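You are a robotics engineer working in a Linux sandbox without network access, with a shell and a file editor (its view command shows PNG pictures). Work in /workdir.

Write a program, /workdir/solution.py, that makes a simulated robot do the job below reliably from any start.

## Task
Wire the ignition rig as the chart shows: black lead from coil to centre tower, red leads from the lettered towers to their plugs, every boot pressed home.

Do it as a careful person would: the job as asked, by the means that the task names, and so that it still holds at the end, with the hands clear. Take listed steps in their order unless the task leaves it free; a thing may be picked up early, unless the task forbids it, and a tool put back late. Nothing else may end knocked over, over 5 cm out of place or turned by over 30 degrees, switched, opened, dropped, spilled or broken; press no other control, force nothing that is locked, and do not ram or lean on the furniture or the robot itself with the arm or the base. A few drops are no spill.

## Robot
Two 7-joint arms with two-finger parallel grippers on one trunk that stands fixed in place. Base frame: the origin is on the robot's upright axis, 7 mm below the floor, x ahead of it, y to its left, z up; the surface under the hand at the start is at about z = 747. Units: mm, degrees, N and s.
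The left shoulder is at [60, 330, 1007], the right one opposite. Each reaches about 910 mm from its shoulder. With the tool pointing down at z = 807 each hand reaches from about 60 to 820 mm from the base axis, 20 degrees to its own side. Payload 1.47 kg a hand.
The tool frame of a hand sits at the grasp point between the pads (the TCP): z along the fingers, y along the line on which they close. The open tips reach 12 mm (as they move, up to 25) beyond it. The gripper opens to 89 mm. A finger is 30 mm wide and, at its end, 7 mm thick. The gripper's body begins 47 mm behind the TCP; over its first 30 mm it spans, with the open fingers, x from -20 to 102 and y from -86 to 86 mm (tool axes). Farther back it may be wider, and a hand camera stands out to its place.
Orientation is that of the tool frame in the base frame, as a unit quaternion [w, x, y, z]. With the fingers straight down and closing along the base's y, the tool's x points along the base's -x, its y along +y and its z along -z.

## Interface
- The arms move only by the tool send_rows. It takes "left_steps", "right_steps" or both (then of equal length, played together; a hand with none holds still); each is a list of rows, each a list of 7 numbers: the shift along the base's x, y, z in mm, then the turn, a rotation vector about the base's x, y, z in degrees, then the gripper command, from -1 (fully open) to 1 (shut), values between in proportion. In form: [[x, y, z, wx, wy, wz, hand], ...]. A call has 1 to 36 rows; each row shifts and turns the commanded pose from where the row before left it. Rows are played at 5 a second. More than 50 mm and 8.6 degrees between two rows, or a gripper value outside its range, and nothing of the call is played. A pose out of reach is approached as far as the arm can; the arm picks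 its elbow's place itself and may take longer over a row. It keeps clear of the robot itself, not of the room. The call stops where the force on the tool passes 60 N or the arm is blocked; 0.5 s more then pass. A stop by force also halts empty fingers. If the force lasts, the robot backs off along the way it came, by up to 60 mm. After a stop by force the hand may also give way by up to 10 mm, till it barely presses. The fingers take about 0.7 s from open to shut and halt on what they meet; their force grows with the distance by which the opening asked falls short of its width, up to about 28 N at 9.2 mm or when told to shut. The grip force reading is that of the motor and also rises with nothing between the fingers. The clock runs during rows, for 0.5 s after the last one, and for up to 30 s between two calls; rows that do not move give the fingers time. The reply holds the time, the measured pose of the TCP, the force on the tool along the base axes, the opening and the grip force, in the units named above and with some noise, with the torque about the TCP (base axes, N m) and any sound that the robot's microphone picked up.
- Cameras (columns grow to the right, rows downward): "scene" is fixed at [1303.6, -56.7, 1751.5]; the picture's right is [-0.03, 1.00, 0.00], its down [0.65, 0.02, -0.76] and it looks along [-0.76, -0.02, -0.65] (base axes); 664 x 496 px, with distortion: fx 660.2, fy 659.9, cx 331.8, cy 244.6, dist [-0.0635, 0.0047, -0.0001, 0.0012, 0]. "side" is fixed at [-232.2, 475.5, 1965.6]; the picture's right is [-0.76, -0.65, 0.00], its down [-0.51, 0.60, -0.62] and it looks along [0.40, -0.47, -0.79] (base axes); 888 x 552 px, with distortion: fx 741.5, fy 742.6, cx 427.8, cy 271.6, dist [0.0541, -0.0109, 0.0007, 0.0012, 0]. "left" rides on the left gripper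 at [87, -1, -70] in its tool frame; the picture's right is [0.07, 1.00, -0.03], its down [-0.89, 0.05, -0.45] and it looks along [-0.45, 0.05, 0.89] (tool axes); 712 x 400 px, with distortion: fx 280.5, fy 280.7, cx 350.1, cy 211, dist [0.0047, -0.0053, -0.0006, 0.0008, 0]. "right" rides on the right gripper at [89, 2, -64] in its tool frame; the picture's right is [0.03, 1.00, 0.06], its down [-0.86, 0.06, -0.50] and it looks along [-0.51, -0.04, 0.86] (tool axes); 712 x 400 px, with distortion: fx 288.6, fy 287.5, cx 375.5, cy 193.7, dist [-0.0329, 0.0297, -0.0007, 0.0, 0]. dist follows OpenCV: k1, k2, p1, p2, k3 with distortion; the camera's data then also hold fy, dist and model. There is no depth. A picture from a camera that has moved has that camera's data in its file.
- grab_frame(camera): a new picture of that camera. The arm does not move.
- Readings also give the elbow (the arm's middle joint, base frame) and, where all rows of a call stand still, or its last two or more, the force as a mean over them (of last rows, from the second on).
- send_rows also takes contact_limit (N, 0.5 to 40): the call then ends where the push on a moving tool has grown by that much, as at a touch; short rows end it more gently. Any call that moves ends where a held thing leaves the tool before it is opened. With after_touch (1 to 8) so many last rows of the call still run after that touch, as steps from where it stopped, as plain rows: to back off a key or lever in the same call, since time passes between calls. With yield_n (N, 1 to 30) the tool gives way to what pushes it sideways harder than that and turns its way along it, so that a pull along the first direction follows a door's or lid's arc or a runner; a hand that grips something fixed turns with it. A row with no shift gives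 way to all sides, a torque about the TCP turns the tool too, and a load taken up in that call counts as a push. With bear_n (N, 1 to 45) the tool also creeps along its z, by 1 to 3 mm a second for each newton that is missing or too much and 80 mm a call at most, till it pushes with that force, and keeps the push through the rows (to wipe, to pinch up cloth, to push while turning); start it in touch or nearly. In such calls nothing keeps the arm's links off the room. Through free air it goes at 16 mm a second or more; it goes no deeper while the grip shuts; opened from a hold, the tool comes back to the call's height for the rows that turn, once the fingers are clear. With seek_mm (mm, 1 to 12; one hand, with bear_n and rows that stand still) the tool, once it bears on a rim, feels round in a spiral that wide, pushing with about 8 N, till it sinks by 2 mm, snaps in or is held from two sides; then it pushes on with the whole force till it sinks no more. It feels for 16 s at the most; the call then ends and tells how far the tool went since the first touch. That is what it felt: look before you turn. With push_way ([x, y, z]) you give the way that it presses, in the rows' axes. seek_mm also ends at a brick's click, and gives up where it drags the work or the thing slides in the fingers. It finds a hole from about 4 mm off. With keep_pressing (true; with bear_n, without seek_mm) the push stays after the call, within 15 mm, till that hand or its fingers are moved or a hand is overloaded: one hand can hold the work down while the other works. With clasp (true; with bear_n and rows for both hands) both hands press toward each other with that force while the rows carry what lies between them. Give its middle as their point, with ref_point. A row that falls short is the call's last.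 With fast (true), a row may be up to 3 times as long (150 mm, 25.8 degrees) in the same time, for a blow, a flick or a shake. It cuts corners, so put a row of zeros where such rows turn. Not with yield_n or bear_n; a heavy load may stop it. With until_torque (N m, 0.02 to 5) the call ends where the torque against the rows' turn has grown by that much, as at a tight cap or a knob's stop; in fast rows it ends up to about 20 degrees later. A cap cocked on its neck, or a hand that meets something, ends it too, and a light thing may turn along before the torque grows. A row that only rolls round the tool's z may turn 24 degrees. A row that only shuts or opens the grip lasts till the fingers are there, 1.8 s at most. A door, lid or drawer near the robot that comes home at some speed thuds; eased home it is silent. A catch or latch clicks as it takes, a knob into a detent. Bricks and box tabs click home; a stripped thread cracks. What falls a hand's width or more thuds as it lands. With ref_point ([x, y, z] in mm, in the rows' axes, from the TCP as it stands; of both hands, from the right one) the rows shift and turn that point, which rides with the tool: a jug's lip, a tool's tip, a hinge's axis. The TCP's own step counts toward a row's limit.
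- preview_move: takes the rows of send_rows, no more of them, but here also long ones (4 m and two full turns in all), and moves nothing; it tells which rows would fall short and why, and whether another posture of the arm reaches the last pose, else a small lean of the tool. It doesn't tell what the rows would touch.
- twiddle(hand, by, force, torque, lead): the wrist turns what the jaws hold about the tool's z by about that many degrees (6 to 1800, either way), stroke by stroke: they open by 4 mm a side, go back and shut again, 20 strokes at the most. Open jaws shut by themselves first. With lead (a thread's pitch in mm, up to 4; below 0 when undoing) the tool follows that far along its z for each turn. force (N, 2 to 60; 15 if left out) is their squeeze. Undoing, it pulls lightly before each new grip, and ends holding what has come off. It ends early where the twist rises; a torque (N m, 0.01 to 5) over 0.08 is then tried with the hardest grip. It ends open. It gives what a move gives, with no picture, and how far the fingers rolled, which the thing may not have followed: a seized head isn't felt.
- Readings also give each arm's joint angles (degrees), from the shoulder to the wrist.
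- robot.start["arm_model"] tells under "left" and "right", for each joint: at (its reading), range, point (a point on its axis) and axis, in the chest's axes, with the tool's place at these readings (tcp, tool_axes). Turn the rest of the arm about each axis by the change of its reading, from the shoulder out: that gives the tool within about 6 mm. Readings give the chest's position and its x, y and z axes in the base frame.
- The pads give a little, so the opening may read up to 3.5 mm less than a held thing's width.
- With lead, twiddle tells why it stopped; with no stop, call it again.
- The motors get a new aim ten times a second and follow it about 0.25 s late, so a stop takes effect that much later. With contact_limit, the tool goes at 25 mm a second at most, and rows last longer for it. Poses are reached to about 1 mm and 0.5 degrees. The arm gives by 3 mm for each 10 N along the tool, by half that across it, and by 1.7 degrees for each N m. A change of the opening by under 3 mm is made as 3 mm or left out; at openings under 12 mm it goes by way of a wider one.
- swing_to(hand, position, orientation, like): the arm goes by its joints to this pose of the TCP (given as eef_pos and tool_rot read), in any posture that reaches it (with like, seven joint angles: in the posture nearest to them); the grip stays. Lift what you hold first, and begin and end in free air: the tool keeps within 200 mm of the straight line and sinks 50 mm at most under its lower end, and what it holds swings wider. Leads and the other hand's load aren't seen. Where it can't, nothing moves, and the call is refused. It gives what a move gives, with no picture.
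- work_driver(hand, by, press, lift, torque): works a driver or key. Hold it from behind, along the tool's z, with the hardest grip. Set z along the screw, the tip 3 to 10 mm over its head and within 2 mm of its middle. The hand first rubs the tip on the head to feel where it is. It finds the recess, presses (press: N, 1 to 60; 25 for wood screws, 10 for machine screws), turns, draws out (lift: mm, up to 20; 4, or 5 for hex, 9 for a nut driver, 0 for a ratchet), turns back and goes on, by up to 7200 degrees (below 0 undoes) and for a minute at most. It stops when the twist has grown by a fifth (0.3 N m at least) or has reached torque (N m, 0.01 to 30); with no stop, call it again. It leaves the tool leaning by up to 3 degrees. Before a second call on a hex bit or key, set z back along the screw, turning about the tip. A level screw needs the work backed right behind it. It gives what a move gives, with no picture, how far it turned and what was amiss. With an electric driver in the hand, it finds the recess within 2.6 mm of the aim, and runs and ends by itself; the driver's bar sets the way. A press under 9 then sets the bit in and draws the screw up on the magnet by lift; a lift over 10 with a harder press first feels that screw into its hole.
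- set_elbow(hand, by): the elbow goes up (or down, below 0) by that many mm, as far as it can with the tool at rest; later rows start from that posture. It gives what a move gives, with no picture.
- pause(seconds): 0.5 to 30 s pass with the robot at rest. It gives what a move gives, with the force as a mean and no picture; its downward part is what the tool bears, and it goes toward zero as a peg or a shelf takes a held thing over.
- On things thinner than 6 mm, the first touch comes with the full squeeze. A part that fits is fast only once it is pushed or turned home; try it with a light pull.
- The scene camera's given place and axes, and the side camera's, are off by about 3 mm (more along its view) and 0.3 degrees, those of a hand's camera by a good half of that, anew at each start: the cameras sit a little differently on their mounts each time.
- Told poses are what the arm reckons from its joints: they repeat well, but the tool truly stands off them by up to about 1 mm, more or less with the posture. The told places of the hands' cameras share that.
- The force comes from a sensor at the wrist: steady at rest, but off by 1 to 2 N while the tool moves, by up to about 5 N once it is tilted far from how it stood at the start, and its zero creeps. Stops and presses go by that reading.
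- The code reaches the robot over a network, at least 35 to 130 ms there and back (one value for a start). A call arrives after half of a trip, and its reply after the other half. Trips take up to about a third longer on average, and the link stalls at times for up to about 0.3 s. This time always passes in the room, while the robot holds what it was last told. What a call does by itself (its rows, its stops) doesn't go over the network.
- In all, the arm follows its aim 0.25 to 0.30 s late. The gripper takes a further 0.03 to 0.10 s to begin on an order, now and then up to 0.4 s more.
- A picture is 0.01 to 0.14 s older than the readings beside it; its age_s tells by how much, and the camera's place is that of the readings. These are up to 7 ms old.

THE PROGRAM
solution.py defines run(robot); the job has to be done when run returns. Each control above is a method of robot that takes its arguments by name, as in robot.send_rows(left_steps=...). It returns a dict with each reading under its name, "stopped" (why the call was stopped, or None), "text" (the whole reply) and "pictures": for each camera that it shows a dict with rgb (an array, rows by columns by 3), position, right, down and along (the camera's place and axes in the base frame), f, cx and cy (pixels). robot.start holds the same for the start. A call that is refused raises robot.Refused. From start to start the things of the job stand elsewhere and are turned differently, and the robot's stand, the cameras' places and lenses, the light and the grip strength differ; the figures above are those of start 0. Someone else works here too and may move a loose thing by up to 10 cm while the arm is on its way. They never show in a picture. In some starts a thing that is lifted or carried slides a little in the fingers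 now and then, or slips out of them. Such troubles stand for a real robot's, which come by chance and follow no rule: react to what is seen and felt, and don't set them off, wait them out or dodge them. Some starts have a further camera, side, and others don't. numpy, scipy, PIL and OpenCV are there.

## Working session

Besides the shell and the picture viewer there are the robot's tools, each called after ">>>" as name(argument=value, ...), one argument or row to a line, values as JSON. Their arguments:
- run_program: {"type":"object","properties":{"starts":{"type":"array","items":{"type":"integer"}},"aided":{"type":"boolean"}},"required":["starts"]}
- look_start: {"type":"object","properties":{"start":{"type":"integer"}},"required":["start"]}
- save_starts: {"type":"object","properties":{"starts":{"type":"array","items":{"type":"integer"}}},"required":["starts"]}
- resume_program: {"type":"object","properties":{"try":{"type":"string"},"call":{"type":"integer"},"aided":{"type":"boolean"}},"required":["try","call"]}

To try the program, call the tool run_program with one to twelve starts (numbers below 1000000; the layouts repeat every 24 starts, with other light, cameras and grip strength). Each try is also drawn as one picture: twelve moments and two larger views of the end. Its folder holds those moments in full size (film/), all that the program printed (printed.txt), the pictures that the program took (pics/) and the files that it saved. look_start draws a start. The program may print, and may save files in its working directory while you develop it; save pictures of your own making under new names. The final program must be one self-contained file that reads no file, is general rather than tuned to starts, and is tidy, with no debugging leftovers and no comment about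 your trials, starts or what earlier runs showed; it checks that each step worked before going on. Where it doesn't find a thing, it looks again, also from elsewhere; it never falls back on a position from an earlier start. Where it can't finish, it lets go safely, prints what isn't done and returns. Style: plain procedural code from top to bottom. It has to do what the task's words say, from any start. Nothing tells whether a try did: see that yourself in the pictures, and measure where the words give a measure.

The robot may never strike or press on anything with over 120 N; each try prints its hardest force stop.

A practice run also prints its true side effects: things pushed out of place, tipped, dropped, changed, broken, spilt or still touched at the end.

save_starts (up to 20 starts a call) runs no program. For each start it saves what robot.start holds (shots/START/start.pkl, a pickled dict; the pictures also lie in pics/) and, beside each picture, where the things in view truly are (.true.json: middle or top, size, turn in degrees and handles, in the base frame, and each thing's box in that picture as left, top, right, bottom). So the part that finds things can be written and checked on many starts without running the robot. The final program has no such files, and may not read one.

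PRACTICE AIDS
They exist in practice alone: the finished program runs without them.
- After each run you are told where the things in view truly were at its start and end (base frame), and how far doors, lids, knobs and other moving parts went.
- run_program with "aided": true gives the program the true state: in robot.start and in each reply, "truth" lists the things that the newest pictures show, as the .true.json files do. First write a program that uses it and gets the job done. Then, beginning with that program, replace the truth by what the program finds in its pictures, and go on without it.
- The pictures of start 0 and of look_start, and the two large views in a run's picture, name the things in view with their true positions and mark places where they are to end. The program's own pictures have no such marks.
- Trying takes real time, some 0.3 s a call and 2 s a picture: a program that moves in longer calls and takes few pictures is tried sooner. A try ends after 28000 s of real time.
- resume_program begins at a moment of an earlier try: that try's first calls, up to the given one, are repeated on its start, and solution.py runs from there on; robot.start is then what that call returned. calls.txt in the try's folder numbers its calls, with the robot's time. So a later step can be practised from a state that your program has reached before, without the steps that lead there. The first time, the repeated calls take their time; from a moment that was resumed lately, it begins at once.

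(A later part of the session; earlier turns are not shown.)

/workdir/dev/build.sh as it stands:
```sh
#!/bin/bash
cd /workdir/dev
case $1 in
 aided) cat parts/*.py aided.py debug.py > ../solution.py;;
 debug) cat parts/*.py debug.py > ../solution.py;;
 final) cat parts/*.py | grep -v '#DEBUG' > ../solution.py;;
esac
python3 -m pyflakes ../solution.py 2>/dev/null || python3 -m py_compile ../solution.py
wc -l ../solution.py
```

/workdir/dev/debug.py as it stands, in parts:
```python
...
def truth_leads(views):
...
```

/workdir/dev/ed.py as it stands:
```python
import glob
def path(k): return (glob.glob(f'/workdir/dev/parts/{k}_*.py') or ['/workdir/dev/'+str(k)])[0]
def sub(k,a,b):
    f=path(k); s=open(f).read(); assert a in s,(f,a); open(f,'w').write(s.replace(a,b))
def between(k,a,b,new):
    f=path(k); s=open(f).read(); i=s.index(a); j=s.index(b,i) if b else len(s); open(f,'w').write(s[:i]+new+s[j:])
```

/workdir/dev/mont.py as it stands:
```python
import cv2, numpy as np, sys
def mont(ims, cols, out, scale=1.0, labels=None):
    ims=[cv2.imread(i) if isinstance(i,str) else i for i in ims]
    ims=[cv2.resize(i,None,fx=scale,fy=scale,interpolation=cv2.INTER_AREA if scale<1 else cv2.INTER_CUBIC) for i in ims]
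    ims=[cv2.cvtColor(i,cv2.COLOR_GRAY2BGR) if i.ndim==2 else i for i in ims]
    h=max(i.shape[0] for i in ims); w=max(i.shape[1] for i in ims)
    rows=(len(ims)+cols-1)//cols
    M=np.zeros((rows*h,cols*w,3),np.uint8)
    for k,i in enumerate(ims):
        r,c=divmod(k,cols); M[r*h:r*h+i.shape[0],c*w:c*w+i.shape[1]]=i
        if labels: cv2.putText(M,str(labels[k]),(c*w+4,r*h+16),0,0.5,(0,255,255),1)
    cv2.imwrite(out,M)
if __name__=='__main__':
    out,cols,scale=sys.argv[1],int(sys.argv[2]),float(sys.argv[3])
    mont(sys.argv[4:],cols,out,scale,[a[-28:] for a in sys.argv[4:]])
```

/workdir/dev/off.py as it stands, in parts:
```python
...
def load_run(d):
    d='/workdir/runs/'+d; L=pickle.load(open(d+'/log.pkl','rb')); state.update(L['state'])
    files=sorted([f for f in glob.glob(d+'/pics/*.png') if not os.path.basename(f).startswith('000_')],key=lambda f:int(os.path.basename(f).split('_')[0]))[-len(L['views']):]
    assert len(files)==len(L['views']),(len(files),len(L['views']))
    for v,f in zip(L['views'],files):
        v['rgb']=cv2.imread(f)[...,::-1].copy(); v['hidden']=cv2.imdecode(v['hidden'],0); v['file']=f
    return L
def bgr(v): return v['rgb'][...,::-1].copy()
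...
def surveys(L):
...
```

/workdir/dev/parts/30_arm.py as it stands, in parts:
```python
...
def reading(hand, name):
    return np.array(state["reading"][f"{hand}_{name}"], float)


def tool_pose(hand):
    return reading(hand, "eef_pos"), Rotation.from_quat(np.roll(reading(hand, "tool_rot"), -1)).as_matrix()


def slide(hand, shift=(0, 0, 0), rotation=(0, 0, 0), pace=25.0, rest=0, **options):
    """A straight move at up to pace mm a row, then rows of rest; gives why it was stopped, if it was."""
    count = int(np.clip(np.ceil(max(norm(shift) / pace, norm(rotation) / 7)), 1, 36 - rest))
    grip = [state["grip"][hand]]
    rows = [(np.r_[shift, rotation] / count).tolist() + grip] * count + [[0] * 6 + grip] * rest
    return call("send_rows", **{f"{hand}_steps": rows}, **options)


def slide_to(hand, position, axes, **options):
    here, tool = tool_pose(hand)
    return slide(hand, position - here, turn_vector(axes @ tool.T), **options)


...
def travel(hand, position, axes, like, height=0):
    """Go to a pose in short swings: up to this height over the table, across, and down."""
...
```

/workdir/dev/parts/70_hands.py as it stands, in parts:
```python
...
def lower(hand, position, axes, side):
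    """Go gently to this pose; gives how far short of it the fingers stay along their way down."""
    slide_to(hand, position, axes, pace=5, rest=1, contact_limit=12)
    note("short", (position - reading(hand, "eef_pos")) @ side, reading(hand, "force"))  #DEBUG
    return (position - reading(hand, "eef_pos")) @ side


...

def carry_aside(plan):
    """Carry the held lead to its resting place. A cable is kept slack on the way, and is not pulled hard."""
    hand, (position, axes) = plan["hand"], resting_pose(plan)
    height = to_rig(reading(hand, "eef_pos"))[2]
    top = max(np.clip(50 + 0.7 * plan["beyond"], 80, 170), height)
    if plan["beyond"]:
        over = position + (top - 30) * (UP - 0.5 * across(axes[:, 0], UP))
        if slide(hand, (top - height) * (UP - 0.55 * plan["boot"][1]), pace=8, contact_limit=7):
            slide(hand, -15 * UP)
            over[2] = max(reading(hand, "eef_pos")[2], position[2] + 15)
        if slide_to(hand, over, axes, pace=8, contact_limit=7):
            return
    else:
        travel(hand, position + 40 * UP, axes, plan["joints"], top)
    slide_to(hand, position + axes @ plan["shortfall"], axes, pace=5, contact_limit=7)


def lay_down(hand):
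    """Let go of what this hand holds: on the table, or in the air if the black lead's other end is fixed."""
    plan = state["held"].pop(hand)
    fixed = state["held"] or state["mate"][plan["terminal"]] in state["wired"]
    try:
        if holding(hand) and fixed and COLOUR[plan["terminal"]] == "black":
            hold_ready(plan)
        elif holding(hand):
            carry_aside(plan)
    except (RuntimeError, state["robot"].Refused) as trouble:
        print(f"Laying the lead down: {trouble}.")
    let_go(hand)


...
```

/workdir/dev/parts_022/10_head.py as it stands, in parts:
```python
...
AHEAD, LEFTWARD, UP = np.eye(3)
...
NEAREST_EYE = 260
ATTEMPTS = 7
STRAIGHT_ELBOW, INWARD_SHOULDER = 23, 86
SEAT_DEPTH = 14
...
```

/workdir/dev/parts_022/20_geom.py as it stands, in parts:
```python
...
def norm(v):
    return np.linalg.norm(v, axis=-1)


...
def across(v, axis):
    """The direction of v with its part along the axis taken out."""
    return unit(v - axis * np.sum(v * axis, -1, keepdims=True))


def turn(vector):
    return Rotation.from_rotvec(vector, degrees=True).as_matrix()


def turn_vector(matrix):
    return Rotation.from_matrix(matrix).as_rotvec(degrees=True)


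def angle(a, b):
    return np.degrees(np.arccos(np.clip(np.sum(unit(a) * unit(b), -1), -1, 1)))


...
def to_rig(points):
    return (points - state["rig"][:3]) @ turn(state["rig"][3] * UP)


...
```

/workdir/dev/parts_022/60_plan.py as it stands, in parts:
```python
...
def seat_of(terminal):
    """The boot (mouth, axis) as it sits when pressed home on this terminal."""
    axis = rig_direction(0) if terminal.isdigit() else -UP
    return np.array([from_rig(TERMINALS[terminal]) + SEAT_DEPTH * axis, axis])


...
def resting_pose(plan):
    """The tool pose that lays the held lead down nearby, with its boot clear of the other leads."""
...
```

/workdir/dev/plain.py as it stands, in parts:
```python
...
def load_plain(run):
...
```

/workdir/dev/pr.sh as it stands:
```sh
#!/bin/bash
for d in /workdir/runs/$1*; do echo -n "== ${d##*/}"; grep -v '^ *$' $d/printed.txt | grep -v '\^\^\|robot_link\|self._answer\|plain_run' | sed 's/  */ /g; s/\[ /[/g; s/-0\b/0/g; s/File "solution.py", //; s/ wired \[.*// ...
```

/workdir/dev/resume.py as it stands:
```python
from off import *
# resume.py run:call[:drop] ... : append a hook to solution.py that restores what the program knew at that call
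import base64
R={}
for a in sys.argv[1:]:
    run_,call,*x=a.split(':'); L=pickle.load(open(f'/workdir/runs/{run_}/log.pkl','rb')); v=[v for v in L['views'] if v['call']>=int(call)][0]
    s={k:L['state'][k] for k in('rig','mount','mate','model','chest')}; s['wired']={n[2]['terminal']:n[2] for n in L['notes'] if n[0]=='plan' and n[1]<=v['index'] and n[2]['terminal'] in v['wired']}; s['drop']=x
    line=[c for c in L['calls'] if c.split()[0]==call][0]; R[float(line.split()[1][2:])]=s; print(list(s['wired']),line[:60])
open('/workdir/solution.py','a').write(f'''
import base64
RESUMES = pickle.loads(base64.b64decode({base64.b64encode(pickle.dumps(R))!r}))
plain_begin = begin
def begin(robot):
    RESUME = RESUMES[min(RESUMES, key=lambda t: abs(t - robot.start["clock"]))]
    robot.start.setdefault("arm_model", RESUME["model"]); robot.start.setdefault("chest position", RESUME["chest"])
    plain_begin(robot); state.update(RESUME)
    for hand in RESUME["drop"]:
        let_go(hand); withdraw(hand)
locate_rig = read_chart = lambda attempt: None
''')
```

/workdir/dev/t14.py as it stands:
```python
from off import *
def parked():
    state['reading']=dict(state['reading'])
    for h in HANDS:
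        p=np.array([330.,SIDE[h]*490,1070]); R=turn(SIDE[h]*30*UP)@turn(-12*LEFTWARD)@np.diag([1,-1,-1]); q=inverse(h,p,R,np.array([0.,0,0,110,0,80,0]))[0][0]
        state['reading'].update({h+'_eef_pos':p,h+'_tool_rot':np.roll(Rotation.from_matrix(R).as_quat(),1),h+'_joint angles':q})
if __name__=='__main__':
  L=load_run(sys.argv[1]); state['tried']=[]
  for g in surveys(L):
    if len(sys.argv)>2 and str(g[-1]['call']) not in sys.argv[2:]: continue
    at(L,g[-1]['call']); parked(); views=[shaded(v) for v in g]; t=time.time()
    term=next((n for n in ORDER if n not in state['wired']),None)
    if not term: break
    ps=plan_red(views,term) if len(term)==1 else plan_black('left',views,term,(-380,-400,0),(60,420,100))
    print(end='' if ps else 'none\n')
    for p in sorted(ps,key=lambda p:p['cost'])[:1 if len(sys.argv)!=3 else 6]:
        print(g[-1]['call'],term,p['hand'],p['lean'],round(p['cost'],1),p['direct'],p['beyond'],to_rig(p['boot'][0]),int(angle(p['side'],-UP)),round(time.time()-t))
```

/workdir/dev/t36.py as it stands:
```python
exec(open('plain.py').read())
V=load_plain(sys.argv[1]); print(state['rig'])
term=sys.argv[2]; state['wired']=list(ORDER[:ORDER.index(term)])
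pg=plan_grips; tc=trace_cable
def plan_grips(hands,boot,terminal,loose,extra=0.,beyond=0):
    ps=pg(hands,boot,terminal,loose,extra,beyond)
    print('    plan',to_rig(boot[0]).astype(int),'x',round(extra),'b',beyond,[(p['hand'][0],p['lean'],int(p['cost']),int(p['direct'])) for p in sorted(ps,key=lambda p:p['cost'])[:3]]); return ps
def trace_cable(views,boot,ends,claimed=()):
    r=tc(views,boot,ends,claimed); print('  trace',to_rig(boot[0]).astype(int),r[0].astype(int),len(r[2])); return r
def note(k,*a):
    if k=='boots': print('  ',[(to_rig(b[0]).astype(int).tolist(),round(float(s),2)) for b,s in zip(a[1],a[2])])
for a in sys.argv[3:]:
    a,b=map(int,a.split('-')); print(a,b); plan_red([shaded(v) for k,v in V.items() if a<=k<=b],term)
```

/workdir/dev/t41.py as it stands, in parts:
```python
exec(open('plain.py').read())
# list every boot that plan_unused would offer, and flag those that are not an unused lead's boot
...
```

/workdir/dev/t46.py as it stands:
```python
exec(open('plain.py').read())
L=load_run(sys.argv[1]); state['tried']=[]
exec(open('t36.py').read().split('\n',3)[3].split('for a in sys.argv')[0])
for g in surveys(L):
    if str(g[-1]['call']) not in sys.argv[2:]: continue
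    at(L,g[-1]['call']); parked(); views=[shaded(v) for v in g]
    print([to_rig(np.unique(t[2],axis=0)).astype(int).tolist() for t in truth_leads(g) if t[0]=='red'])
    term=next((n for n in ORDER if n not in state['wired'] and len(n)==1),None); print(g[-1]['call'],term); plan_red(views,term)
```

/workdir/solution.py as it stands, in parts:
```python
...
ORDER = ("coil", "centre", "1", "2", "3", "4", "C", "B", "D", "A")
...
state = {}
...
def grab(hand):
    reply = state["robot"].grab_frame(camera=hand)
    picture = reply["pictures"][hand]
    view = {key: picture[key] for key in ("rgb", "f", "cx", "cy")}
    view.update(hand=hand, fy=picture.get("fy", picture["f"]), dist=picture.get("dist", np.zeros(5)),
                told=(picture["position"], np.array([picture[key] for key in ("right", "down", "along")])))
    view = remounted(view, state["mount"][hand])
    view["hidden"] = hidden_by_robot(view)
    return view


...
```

View /workdir/v/a.png

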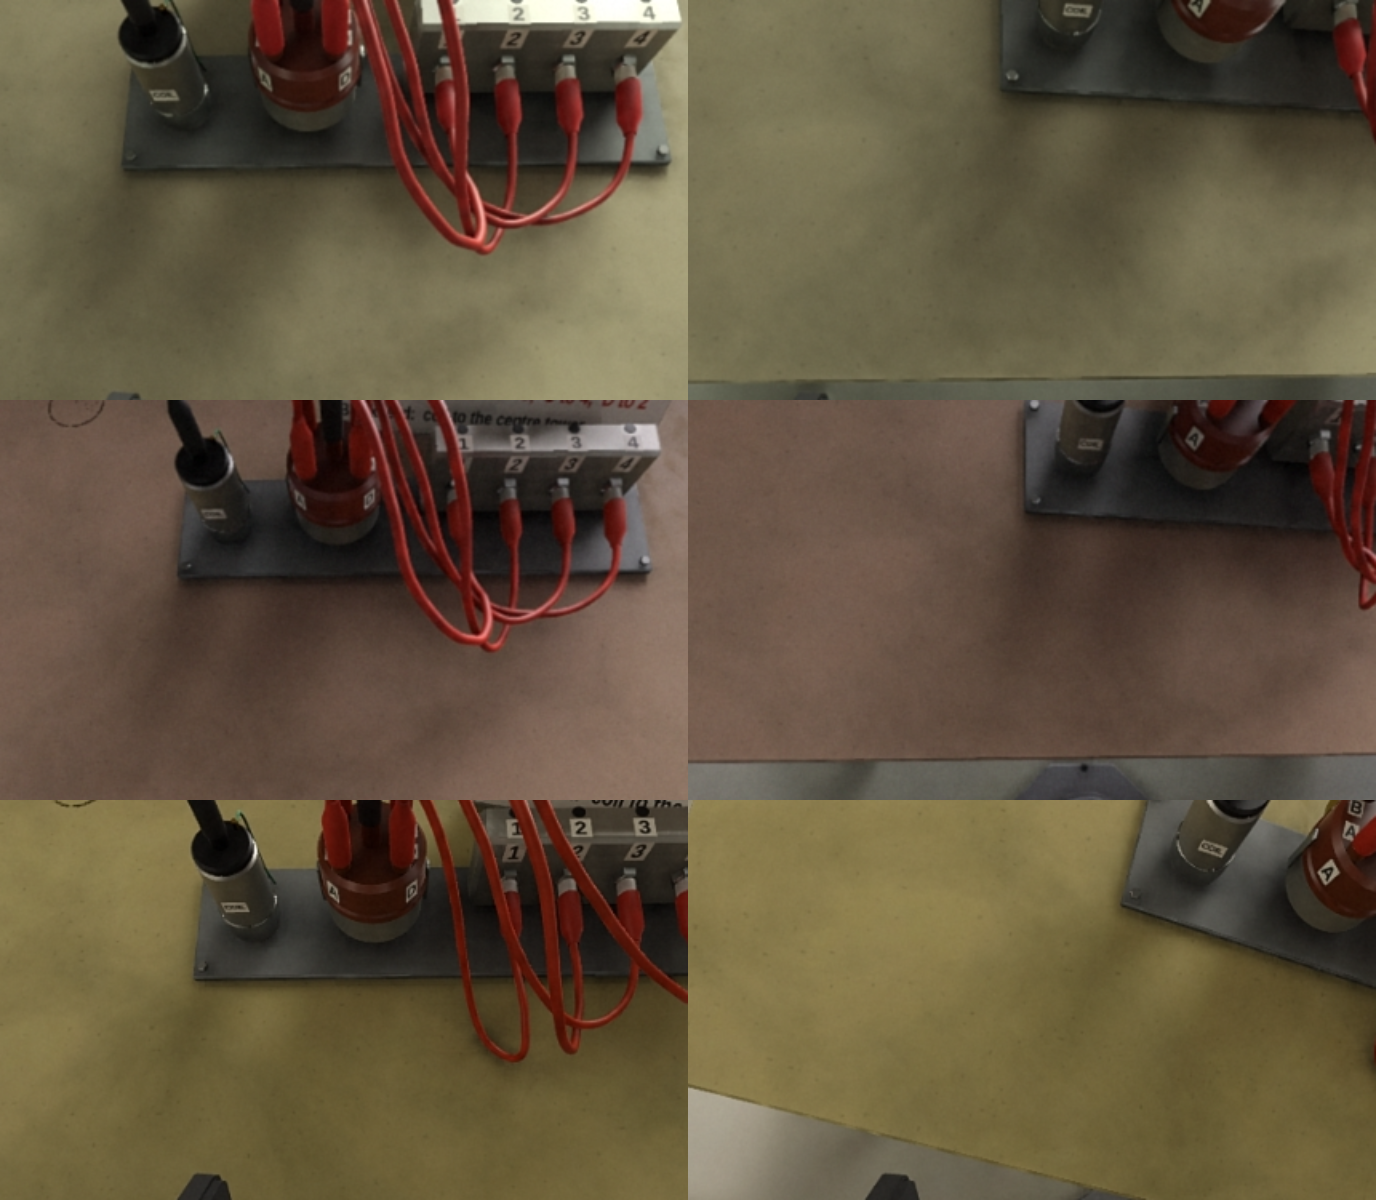

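```bash
cd /workdir/dev; python3 - <<'E'
from mont import mont
import cv2
f=[f'/workdir/runs/025_start7211/pics/{n}_left.png' for n in (428,479,528,563,622,656,688,722)]+[f'/workdir/runs/025_start7204/pics/{n}_left.png' for n in (377,581,616,651)]
mont([cv2.imread(x)[:300,100:620] for x in f],3,'/workdir/v/a.png',0.9,[x[-22:-9] for x in f])
E
```

```text
(no output)
```

View /workdir/v/a.png

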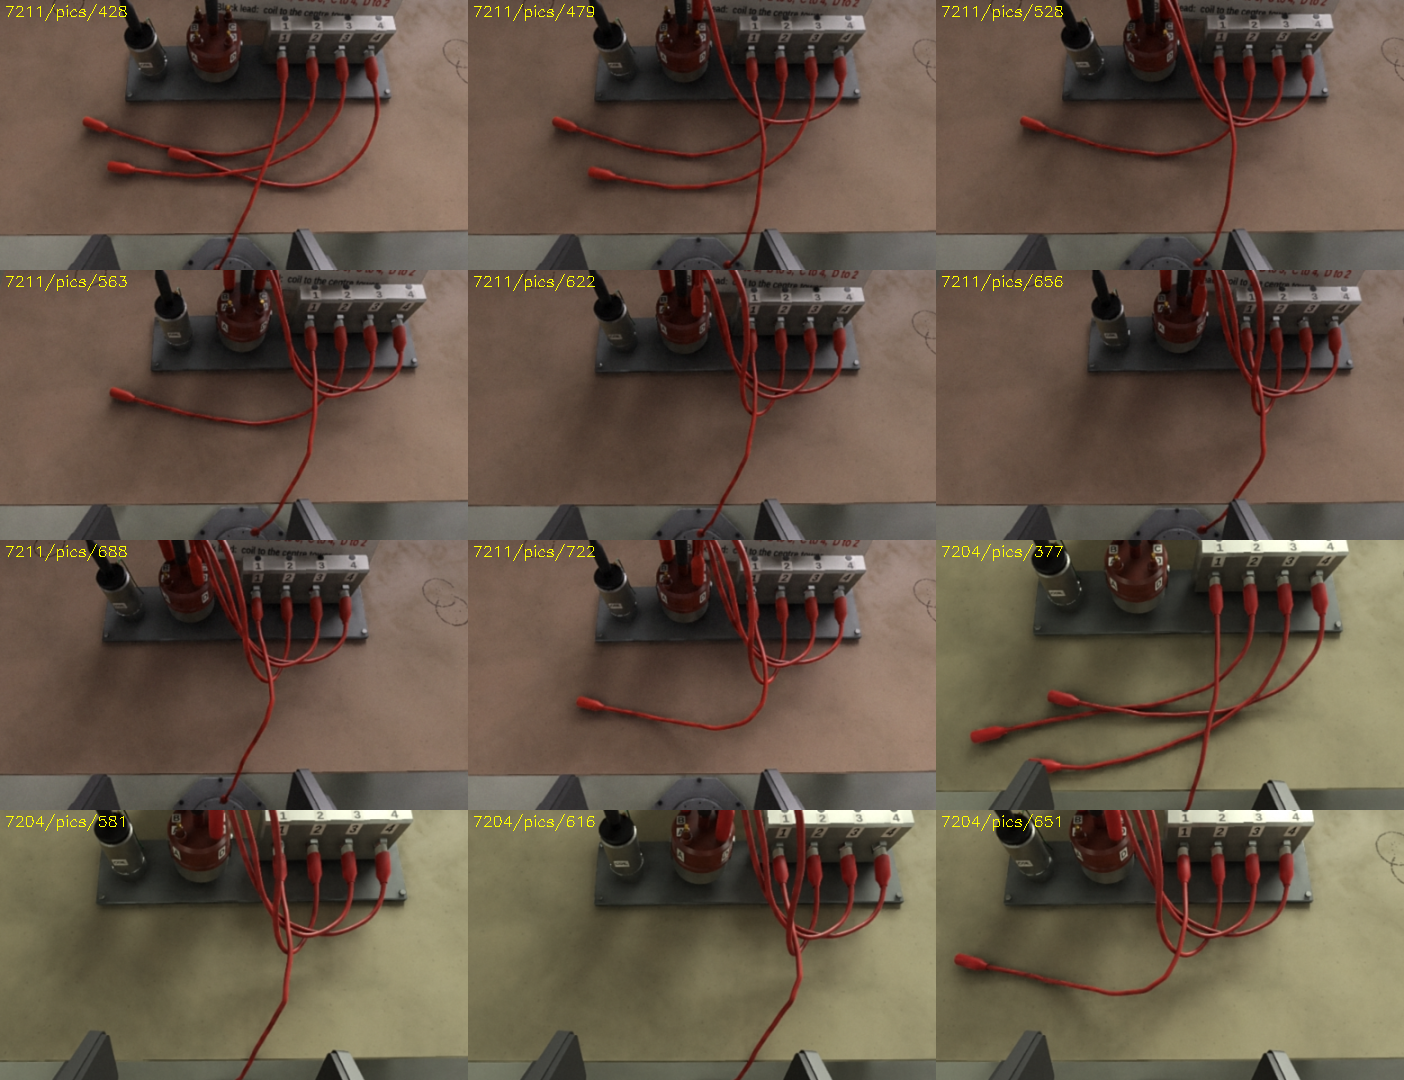

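```bash
cd /workdir/dev; cat > presume.py <<'E'
exec(open('plain.py').read())
# presume.py run:pic:terminal ... : hook for resuming a plain run just before the survey that begins with this picture
import base64
R={}
for a in sys.argv[1:]:
    run_,pic,term=a.split(':'); V=load_plain(run_)
    lines=[l.split() for l in open(f'/workdir/runs/{run_}/calls.txt') if l[0].isdigit()]; g=[l for l in lines if l[3]=='grab_frame'][2:]
    l=g[list(V).index(int(pic))]
    s={k:state[k] for k in('rig','mount','mate','model','chest')}; s['wired']={n:{} for n in ORDER[:ORDER.index(term)]}; s['drop']=[]; R[float(l[1])]=s; print(run_,'call',l[0])
t=open('resume.py').read(); exec(t[t.index("open('/workdir/solution.py','a')"):])
E
./build.sh debug; python3 presume.py 025_start7211:616:A 025_start7204:575:A
```

```text
1473 ../solution.py
025_start7211 call 563
025_start7204 call 523
```

>>> resume_program(
  try="025_start7211",
  call=563,
  aided=true,
)

```text
start 7211: the program ran to its end; ended at 1216 s after 199 calls; force stops 0; side effects: none; picture: runs/027_start7211/film.png
truly, at the start (base frame, mm): black ignition lead middle [506.0, 138.0, 757.0]; black lead boot middle [529.0, 287.0, 758.0], turned -7.0 degrees; black lead boot middle [458.0, -3.0, 760.0], turned -29.0 degrees; red ignition lead middle [287.0, -57.0, 754.0]; red lead boot middle [284.0, 197.0, 758.0], turned -11.0 degrees; red lead boot middle [349.0, -304.0, 758.0], turned 22.0 degrees; red ignition lead middle [393.0, 95.0, 754.0]; red lead boot middle [421.0, 351.0, 758.0], turned -7.0 degrees; red lead boot middle [359.0, -160.0, 758.0], turned -7.0 degrees; red ignition lead middle [411.0, -190.0, 755.0]; red lead boot middle [376.0, 65.0, 760.0], turned -2.0 degrees; red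 lead boot middle [449.0, -444.0, 758.0], turned 11.0 degrees; red ignition lead middle [491.0, 2.0, 754.0]; red lead boot middle [465.0, 258.0, 758.0], turned 5.0 degrees; red lead boot middle [512.0, -254.0, 758.0], turned 5.0 degrees; wiring chart middle [821.0, -131.0, 875.0], turned -93.0 degrees
truly, at the end (base frame, mm): black ignition lead middle [608.0, 112.0, 969.0]; black lead boot middle [594.0, 176.0, 887.0], turned -50.0 degrees; black lead boot middle [599.0, 51.0, 895.0], turned -99.0 degrees; red ignition lead middle [481.0, -20.0, 895.0]; red lead boot middle [573.0, 75.0, 883.0], turned 17.0 degrees; red lead boot middle [565.0, -76.0, 802.0], turned 78.0 degrees; red ignition lead middle [522.0, -53.0, 872.0]; red lead boot middle [621.0, 77.0, 883.0], turned 3.0 degrees; red lead boot middle [570.0, -185.0, 800.0], turned 90.0 degrees; red ignition lead middle [519.0, -82.0, 853.0]; red lead boot middle [623.0, 27.0, 883.0], turned -2.0 degrees; red lead boot middle [572.0, -238.0, 799.0], turned 86.0 degrees; red ignition lead middle [484.0, -56.0, 884.0]; red lead boot middle [573.0, 26.0, 883.0], turned 21.0 degrees; red lead boot middle [568.0, -131.0, 799.0], turned 97.0 degrees
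```

```bash
cd /workdir/dev; ./pr.sh 027 all; grep -B1 -A1 "contact_limit': 7" ../runs/027_start7211/moves.txt | sed 's/  */ /g; s/q\[[^]]*\]//; s/send_rows//; s/contact_limit/cl/' | cut -c1-170 | head -40; python3 - <<'E'
exec(open('plain.py').read())
L=load_run('027_start7211')
vs=[v for v in L['views'] if 'take' in v['where'] and 'close' not in v['where']][:4]+[g[3] for g in surveys(L)][:5]
mont([bgr(v) for v in vs],3,'/workdir/v/a.png',0.65,[v['call'] for v in vs])
E
```

```text
== 027_start7211 1>none 
16 A r70 c22 ASIDE239 [-314 -79 16] sh1 w6(200,116,-42)Looking again: the lead has to be laid aside first.
 1>none 
50 A r85 c22 ASIDE289 [-281 -110 51] sh0 w6(-240,111,-151)F6Looking again: the lead has to be laid aside first.
 1>none 
83 A r85 c22 ASIDE309 [-261 -118 75] sh0 w6(-241,69,-166)F4Looking again: the lead has to be laid aside first.
 1>none 
116 A r70 c23 ASIDE259 [-288 -96 57] sh0 w6(226,105,-37)Looking again: the lead has to be laid aside first.
148 A l45 c2 [-160 193 11] s0.86 m1 e1 sh1 w18(-1,-1,1) w18(-1,-1,2) d9 15N@1 !Every boot is home.
END clock 1215.5 cpu 51
24 t=928.8  right [-3.3 1.4 4.8 0. 0. 0. ] {} -> [288.6, -39.4, 801.8] F[2.7, -0.4, -0.4] w6.4  
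26 t=936.1  right [ 47.6 -19.8 154.8 0. 0. 0. ] {'cl': 7} -> [336.4, -58.5, 956.8] F[2.2, 0.1, -2.5] w6.4  
27 t=939.6  right [ 14.9 64.1 -37.8 35.1 18.1 -77.6] {'cl': 7} -> [351.6, 4.9, 919.2] F[2.8, -1.4, -2.0] w6.4  
28 t=945.3  right [ 15.6 68.9 -139.5 0.2 0.1 0.1] {'cl': 7} -> [363.4, 55.4, 815.9] F[1.6, -0.9, -0.1] w6.4  stopped in row 26 (right hand): the force on the tool changed
29 t=946.3  right [0. 0. 0. 0. 0. 0.] {} -> [362.0, 56.5, 816.5] F[0.6, -0.1, -0.4] w40.5  
--
57 t=991.5  right [-2.4 0.6 5.5 0. 0. 0. ] {} -> [327.8, -70.4, 829.8] F[5.5, -0.1, -1.0] w5.9  
59 t=997.1  right [ 43.2 -11.1 108.3 0. 0. 0. ] {'cl': 7} -> [369.2, -81.6, 932.3] F[4.6, 0.7, -4.5] w5.9  stopped in row 15 (right hand): the force on the tool changed b
60 t=997.9  right [ 0. 0. -15. 0. 0. 0.] {} -> [366.8, -80.4, 918.9] F[0.3, 0.1, -0.6] w5.9  
61 t=1001.3  right [ 10.6 63.2 0. 23.9 12.8 -92.2] {'cl': 7} -> [381.1, -25.8, 917.4] F[4.5, -0.6, -3.1] w6.4  stopped in row 14 (right hand): the force on the tool chang
62 t=1003.0  right [0. 0. 0. 0. 0. 0.] {} -> [381.1, -25.5, 917.4] F[0.4, 0.3, -0.5] w40.0  
--
91 t=1049.8  right [-0.9 0.1 5.9 0. 0. 0. ] {} -> [354.4, -76.8, 851.7] F[3.8, 0.2, -1.3] w5.9  
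93 t=1053.8  right [36.1 -3.4 72.4 0. 0. 0. ] {'cl': 7} -> [389.9, -80.4, 923.6] F[2.8, 0.0, -3.7] w5.9  
94 t=1056.7  right [ 3.7 45.6 -7. 8. 5.9 -97.5] {'cl': 7} -> [396.1, -48.1, 916.4] F[4.6, -0.4, -3.8] w5.9  stopped in row 12 (right hand): the force on the tool changed 
95 t=1058.7  right [0. 0. 0. 0. 0. 0.] {} -> [396.5, -47.9, 915.8] F[1.0, 0.0, -0.6] w40.0  
--
124 t=1105.9  right [-3.5 2.1 4.4 0. 0. 0. ] {} -> [311.9, -54.0, 842.0] F[2.0, -0.2, -1.0] w6.4  
126 t=1110.9  right [ 26.4 -15.7 105.1 0. 0. 0. ] {'cl': 7} -> [336.9, -68.5, 933.7] F[4.7, 0.4, -4.5] w6.4  stopped in row 14 (right hand): the force on the tool changed
127 t=1111.9  right [ 0. 0. -15. 0. 0. 0.] {} -> [335.2, -67.7, 920.4] F[2.1, 0.4, -1.7] w6.4  
128 t=1115.4  right [ 34.4 62.8 0. 42. 18.4 -68.7] {'cl': 7} -> [370.3, -5.5, 920.4] F[1.5, -0.6, -0.9] w6.4  
129 t=1120.6  right [ 14.9 68.1 -141.6 -0.1 -0. -0.2] {'cl': 7} -> [383.3, 36.5, 827.6] F[0.2, -0.3, -0.7] w6.4  stopped in row 23 (right hand): the force on the tool cha
130 t=1121.7  right [0. 0. 0. 0. 0. 0.] {} -> [383.6, 36.6, 827.9] F[0.8, 0.0, -0.4] w40.5  
--
168 t=1176.6  left [ 0.5 -0. -6.4 0.1 0.1 0. ] {} -> [558.0, 92.2, 907.6] F[0.3, 0.2, 0.1] w17.6  
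169 t=1179.0  left [ -0.3 0.4 -20.2 -0.1 -0.3 0.1] {'cl': 7} -> [558.9, 91.4, 892.4] F[-1.5, -0.9, 6.6] w17.6  
170 t=1180.2  left [-0.2 -0.1 -2.5 0.4 0.3 0.3] {} -> [558.7, 91.3, 891.3] F[-2.5, -0.3, 9.5] w17.6  
```

View /workdir/v/a.png

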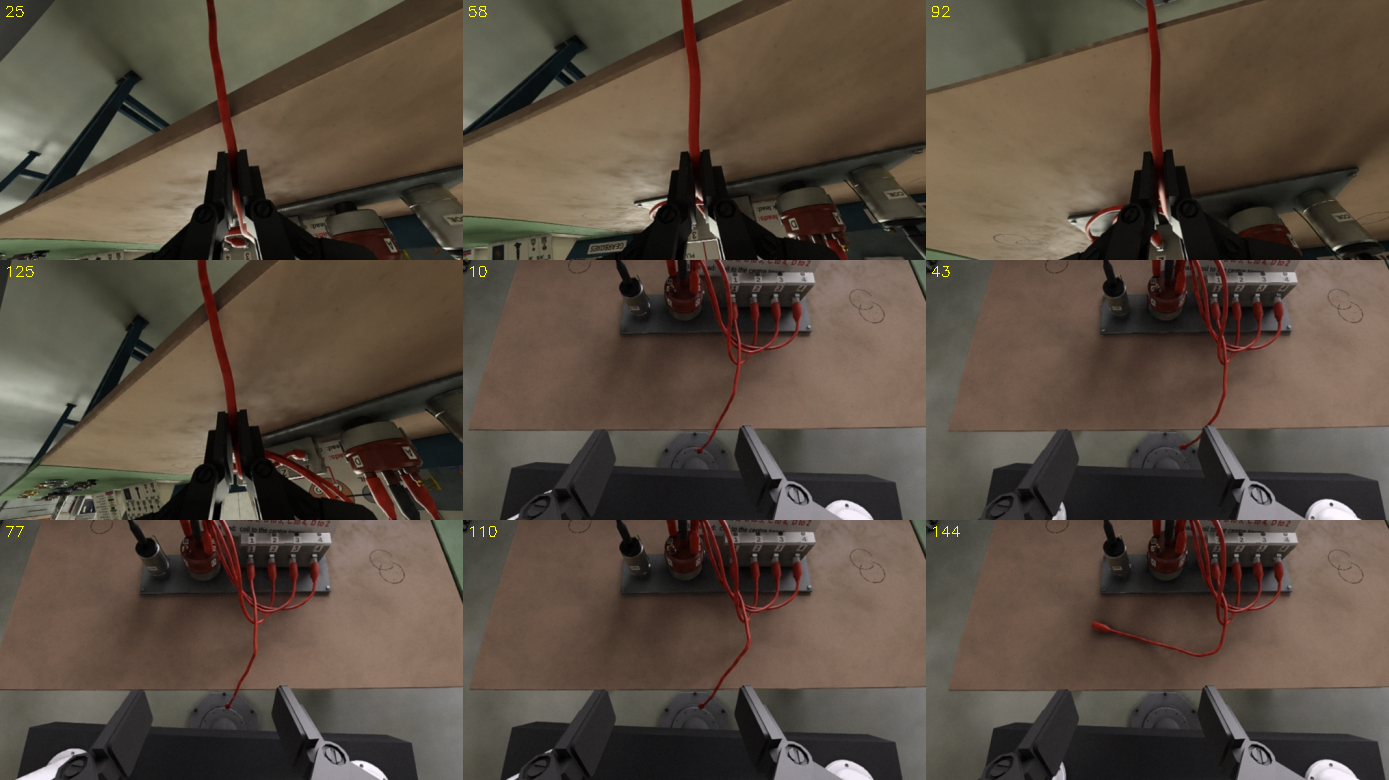

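```bash
cd /workdir/dev; python3 - <<'E'
from ed import *
between(70,'def carry_aside(','def lay_down(','''def coax(plan, poses):
    """Lead a held cable through these poses, yielding towards its seated end whenever it pulls."""
    hand, mate = plan["hand"], state["mate"][plan["terminal"]]
    (mouth, axis), slack = seat_of(mate), np.zeros(3)
    for position, axes in poses:
        while slide_to(hand, position + slack, axes, pace=7, contact_limit=7):
            here = reading(hand, "eef_pos")
            if mate not in state["wired"] or norm(position + slack - here) < 12:
                break
            step = 20 * across(mouth - 80 * axis - here, UP)
            slide(hand, step, contact_limit=15)
            if norm(slack) > 70 or slack @ step < 0:
                return
            slack += step


def carry_aside(plan):
    """Carry the held lead to its resting place; a cable goes high, so that its end clears the table's edge."""
    hand, (position, axes) = plan["hand"], resting_pose(plan)
    here, tool = tool_pose(hand)
    height = to_rig(here)[2]
    top = max(np.clip(50 + 0.7 * plan["beyond"], 80, 200), height)
    rest = position + axes @ plan["shortfall"]
    if plan["beyond"]:
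        lifted = here + (top - height) * (UP - 0.55 * across(plan["boot"][1], UP))
        over = position + (top - 30) * (UP - 0.45 * across(axes[:, 0], UP))
        coax(plan, [(lifted, turn(turn_vector(axes @ tool.T) / 3) @ tool), (over, axes), (rest, axes)])
    else:
        travel(hand, position + 40 * UP, axes, plan["joints"], top)
        slide_to(hand, rest, axes, pace=5, contact_limit=7)


''')
sub(10,'ATTEMPTS = 7','ATTEMPTS = 9')
E
./build.sh debug; python3 presume.py 025_start7211:616:A 025_start7204:575:A
```

```text
1488 ../solution.py
025_start7211 call 563
025_start7204 call 523
```

>>> resume_program(
  try="025_start7211",
  call=563,
  aided=true,
)

```text
start 7211: the program ran to its end; ended at 1052 s after 105 calls; force stops 0; side effects: none; picture: runs/028_start7211/film.png
truly, at the start (base frame, mm): black ignition lead middle [506.0, 138.0, 757.0]; black lead boot middle [529.0, 287.0, 758.0], turned -7.0 degrees; black lead boot middle [458.0, -3.0, 760.0], turned -29.0 degrees; red ignition lead middle [287.0, -57.0, 754.0]; red lead boot middle [284.0, 197.0, 758.0], turned -11.0 degrees; red lead boot middle [349.0, -304.0, 758.0], turned 22.0 degrees; red ignition lead middle [393.0, 95.0, 754.0]; red lead boot middle [421.0, 351.0, 758.0], turned -7.0 degrees; red lead boot middle [359.0, -160.0, 758.0], turned -7.0 degrees; red ignition lead middle [411.0, -190.0, 755.0]; red lead boot middle [376.0, 65.0, 760.0], turned -2.0 degrees; red lead boot middle [449.0, -444.0, 758.0], turned 11.0 degrees; red ignition lead middle [491.0, 2.0, 754.0]; red lead boot middle [465.0, 258.0, 758.0], turned 5.0 degrees; red lead boot middle [512.0, -254.0, 758.0], turned 5.0 degrees; wiring chart middle [821.0, -131.0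, 875.0], turned -93.0 degrees
truly, at the end (base frame, mm): black ignition lead middle [608.0, 112.0, 969.0]; black lead boot middle [594.0, 176.0, 887.0], turned -50.0 degrees; black lead boot middle [599.0, 51.0, 895.0], turned -99.0 degrees; red ignition lead middle [505.0, -24.0, 913.0]; red lead boot middle [573.0, 75.0, 883.0], turned 65.0 degrees; red lead boot middle [565.0, -76.0, 802.0], turned 80.0 degrees; red ignition lead middle [522.0, -54.0, 872.0]; red lead boot middle [621.0, 77.0, 883.0], turned 3.0 degrees; red lead boot middle [570.0, -185.0, 800.0], turned 91.0 degrees; red ignition lead middle [519.0, -83.0, 853.0]; red lead boot middle [623.0, 27.0, 883.0], turned -2.0 degrees; red lead boot middle [572.0, -238.0, 799.0], turned 86.0 degrees; red ignition lead middle [484.0, -59.0, 882.0]; red lead boot middle [573.0, 26.0, 883.0], turned 21.0 degrees; red lead boot middle [568.0, -130.0, 799.0], turned 97.0 degrees
```

>>> resume_program(
  try="025_start7204",
  call=523,
  aided=true,
)

```text
start 7204: the program ran to its end; ended at 1135 s after 176 calls; force stops 0; side effects: none; picture: runs/029_start7204/film.png
truly, at the start (base frame, mm): black ignition lead middle [605.0, 152.0, 755.0]; black lead boot middle [597.0, 297.0, 759.0], turned -11.0 degrees; black lead boot middle [605.0, 6.0, 759.0], turned -14.0 degrees; red ignition lead middle [360.0, -108.0, 753.0]; red lead boot middle [421.0, 142.0, 759.0], turned -18.0 degrees; red lead boot middle [334.0, -362.0, 759.0], turned 5.0 degrees; red ignition lead middle [460.0, 47.0, 754.0]; red lead boot middle [416.0, 295.0, 759.0], turned 11.0 degrees; red lead boot middle [414.0, -196.0, 759.0], turned -31.0 degrees; red ignition lead middle [476.0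, -94.0, 756.0]; red lead boot middle [544.0, 154.0, 760.0], turned -32.0 degrees; red lead boot middle [427.0, -347.0, 759.0], turned -10.0 degrees; red ignition lead middle [514.0, 29.0, 754.0]; red lead boot middle [482.0, 284.0, 759.0], turned 5.0 degrees; red lead boot middle [538.0, -228.0, 759.0], turned 5.0 degrees
truly, at the end (base frame, mm): black ignition lead middle [715.0, 83.0, 970.0]; black lead boot middle [713.0, 147.0, 888.0], turned -48.0 degrees; black lead boot middle [701.0, 21.0, 897.0], turned -28.0 degrees; red ignition lead middle [572.0, -33.0, 898.0]; red lead boot middle [677.0, 50.0, 883.0], turned -2.0 degrees; red lead boot middle [645.0, -98.0, 803.0], turned 46.0 degrees; red ignition lead middle [608.0, -70.0, 870.0]; red lead boot middle [724.0, 45.0, 884.0], turned -21.0 degrees; red lead boot middle [635.0, -206.0, 800.0], turned 82.0 degrees; red ignition lead middle [595.0, -98.0, 853.0]; red lead boot middle [719.0, -6.0, 884.0], turned 100.0 degrees; red lead boot middle [628.0, -260.0, 799.0], turned 82.0 degrees; red ignition lead middle [572.0, -58.0, 855.0]; red lead boot middle [671.0, 1.0, 883.0], turned -1.0 degrees; red lead boot middle [641.0, -153.0, 799.0], turned 89.0 degrees
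```

```bash
cd /workdir/dev; cat > drag.sh <<'E'
#!/bin/bash
grep -h "w[3-8]\.[0-9] " /workdir/runs/$1*/moves.txt | grep contact_limit | sed 's/  */ /g; s/q\[[^]]*\]//; s/send_rows//; s/{.contact_limit.: //; s/t=[0-9.]*//; s/(right hand.*//; s/(left hand.*//; s/\.[0-9]*//g; s/stopped in//' | cut -c1-170
E
chmod +x drag.sh; for r in 028 029; do ./pr.sh $r all; ./drag.sh $r; done
```

```text
== 028_start7211 1>none 
16 A r70 c22 ASIDE239 [-314 -79 16] sh0 w6(199,117,-42)Looking again: the lead has to be laid aside first.
53 A l45 c3 [-198 178 10] s0.86 m0 e1 sh1 w18(0,1,-2) w18(14,35,2) d9 14N@1 !Every boot is home.
END clock 1051.7 cpu 21
26   right [ 74 -31 147 11 6 -25] 7} -> [362, -70, 947] F[0, 0, -0] w6  
27   right [-13 70 1 23 11 -51] 7} -> [350, -1, 947] F[5, -1, -3] w6  
28   right [ 16 75 -169 0 0 0] 7} -> [362, 55, 820] F[1, -1, 0] w6   row 22 
29   right [ 14 -13 0 0 0 0 ] 15} -> [376, 43, 821] F[0, 0, 0] w6  
30   right [ 5 17 -42 -0 0 -0] 7} -> [381, 47, 801] F[0, -0, -0] w6   row 5 
31   right [ 14 -13 0 0 0 0 ] 15} -> [396, 34, 801] F[0, 0, -0] w6  
32   right [ 0 12 -22 0 0 0] 7} -> [397, 37, 786] F[0, -0, -0] w6   row 4 
33   right [ 14 -14 0 0 0 0 ] 15} -> [411, 23, 787] F[0, 0, -0] w6  
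34   right [-1 8 -8 0 0 0] 7} -> [411, 32, 778] F[0, -0, -0] w6  
== 029_start7204 1>none 
17 A r85 c22 ASIDE309 [-261 -107 67] sh1 w6(-232,79,-159)Looking again: the lead has to be laid aside first.
 1>none 
56 A r85 c23 ASIDE299 [-259 -90 77] sh0 w6(-183,119,-146)Looking again: the lead has to be laid aside first.
 1>none 
93 A r70 c23 ASIDE209 [-312 -58 21] sh0 w6(193,70,-30)Looking again: the lead has to be laid aside first.
126 A l45 c2 [-168 231 10] s0.87 m2 e1 sh0 w19(-1,0,-3) w19(-1,-1,-1) d9 12N@2 !Every boot is home.
END clock 1135.3 cpu 43
27   right [ 52 -21 103 4 2 -29] 7} -> [484, -78, 931] F[3, 0, -4] w6   row 16 
28   right [19 -2 0 0 0 0 ] 15} -> [501, -79, 933] F[-0, 0, -0] w6  
29   right [ 9 -3 14 0 -0 -3] 7} -> [512, -82, 947] F[0, 0, -2] w6  
30   right [-10 42 -0 9 3 -59] 7} -> [508, -60, 943] F[3, 0, -5] w6   row 7 
31   right [18 -6 0 0 0 0 ] 15} -> [525, -66, 944] F[-0, 0, -1] w6  
32   right [ -5 19 1 3 1 -24] 7} -> [521, -47, 944] F[2, -0, -4] w6  
33   right [ 27 71 -167 -0 -0 -0 ] 7} -> [546, 22, 779] F[-0, -1, 1] w6  
66   right [ 36 -35 92 8 1 -22 ] 7} -> [462, -66, 915] F[4, 0, -4] w6   row 12 
67   right [19 -3 0 0 0 0 ] 15} -> [480, -69, 915] F[-1, 0, -0] w6  
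68   right [ 10 -11 32 2 0 -7] 7} -> [492, -81, 945] F[3, 0, -5] w6  
69   right [ 0 46 0 17 3 -43] 7} -> [497, -44, 941] F[4, -1, -5] w6   row 7 
70   right [ 24 81 -166 1 0 -3 ] 7} -> [519, 38, 779] F[0, -1, 1] w6  
103   right [ 67 -33 137 16 5 -28] 7} -> [445, -33, 944] F[0, -0, -0] w6  
104   right [ -9 72 0 32 11 -56] 7} -> [437, 38, 945] F[1, -1, -1] w6  
105   right [ 32 66 -166 -0 -0 -0] 7} -> [469, 106, 779] F[1, -1, 0] w6  
```

```bash
cd /workdir/dev; export OMP_NUM_THREADS=1 OPENBLAS_NUM_THREADS=1; python3 - <<'E'
exec(open('plain.py').read())
L=load_run('029_start7204')
S=surveys(L); print([g[-1]['call'] for g in S])
vs=[g[4] for g in S][:5]+[S[-1][1]]
mont([bgr(v) for v in vs],3,'/workdir/v/a.png',0.65,[v['call'] for v in vs])
for g in S:
    for t in truth_leads(g):
        m,a=seat_of('1')
        if norm(t[1][0]-m)<15: print(g[-1]['call'],'depth',round(SEAT_DEPTH+(t[1][0]-m)@a,1),'tilt',round(angle(t[1][1],a)))
E
python3 t46.py 029_start7204 17 56 | grep plan; cat seats.py
```

```text
[15, 54, 91, 126, 174]
15 depth 11.8 tilt 8
54 depth 11.9 tilt 5
91 depth 10.6 tilt 10
126 depth 10.7 tilt 8
174 depth 10.7 tilt 10
from off import *
# seats.py run... : true depth on the post and tilt of each wired boot, first and last (or every change with -v)
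for d in sorted(sum([glob.glob('/workdir/runs/'+a+'*') for a in sys.argv[1:] if a!='-v'],[])):
    L=pickle.load(open(d+'/log.pkl','rb')); state.update(L['state']); H={n:[] for n in ORDER}
    for v in L['views']:
        for b in v['truth'] or []:
            if 'boot' in b['name']:
                for n in v['wired']:
                    m,a=seat_of(n); c=np.array(b['centre']); h=b['size'][2]/2
                    if norm(c+h*a-m)<14:
                        tilt=b['tilt'] if not n.isdigit() else np.degrees(np.arcsin(min(1,norm(np.cross(c-m,a))/h)))
                        H[n].append((v['call'],int(round((c-m)@a+h*np.cos(np.radians(tilt))+SEAT_DEPTH)),int(tilt)))
    if '-v' in sys.argv:
        for n in ORDER:
            h=H[n]; k=h[:1]
            for x in h:
                if abs(x[1]-k[-1][1])>1 or abs(x[2]-k[-1][2])>4: k.append(x)
            print(n,k,h[-1:])
    else: print(d[14:],*[f"{n[:2]}:{H[n][0][1]}>{H[n][-1][1]}/{H[n][-1][2]}" for n in ORDER if H[n]])
```

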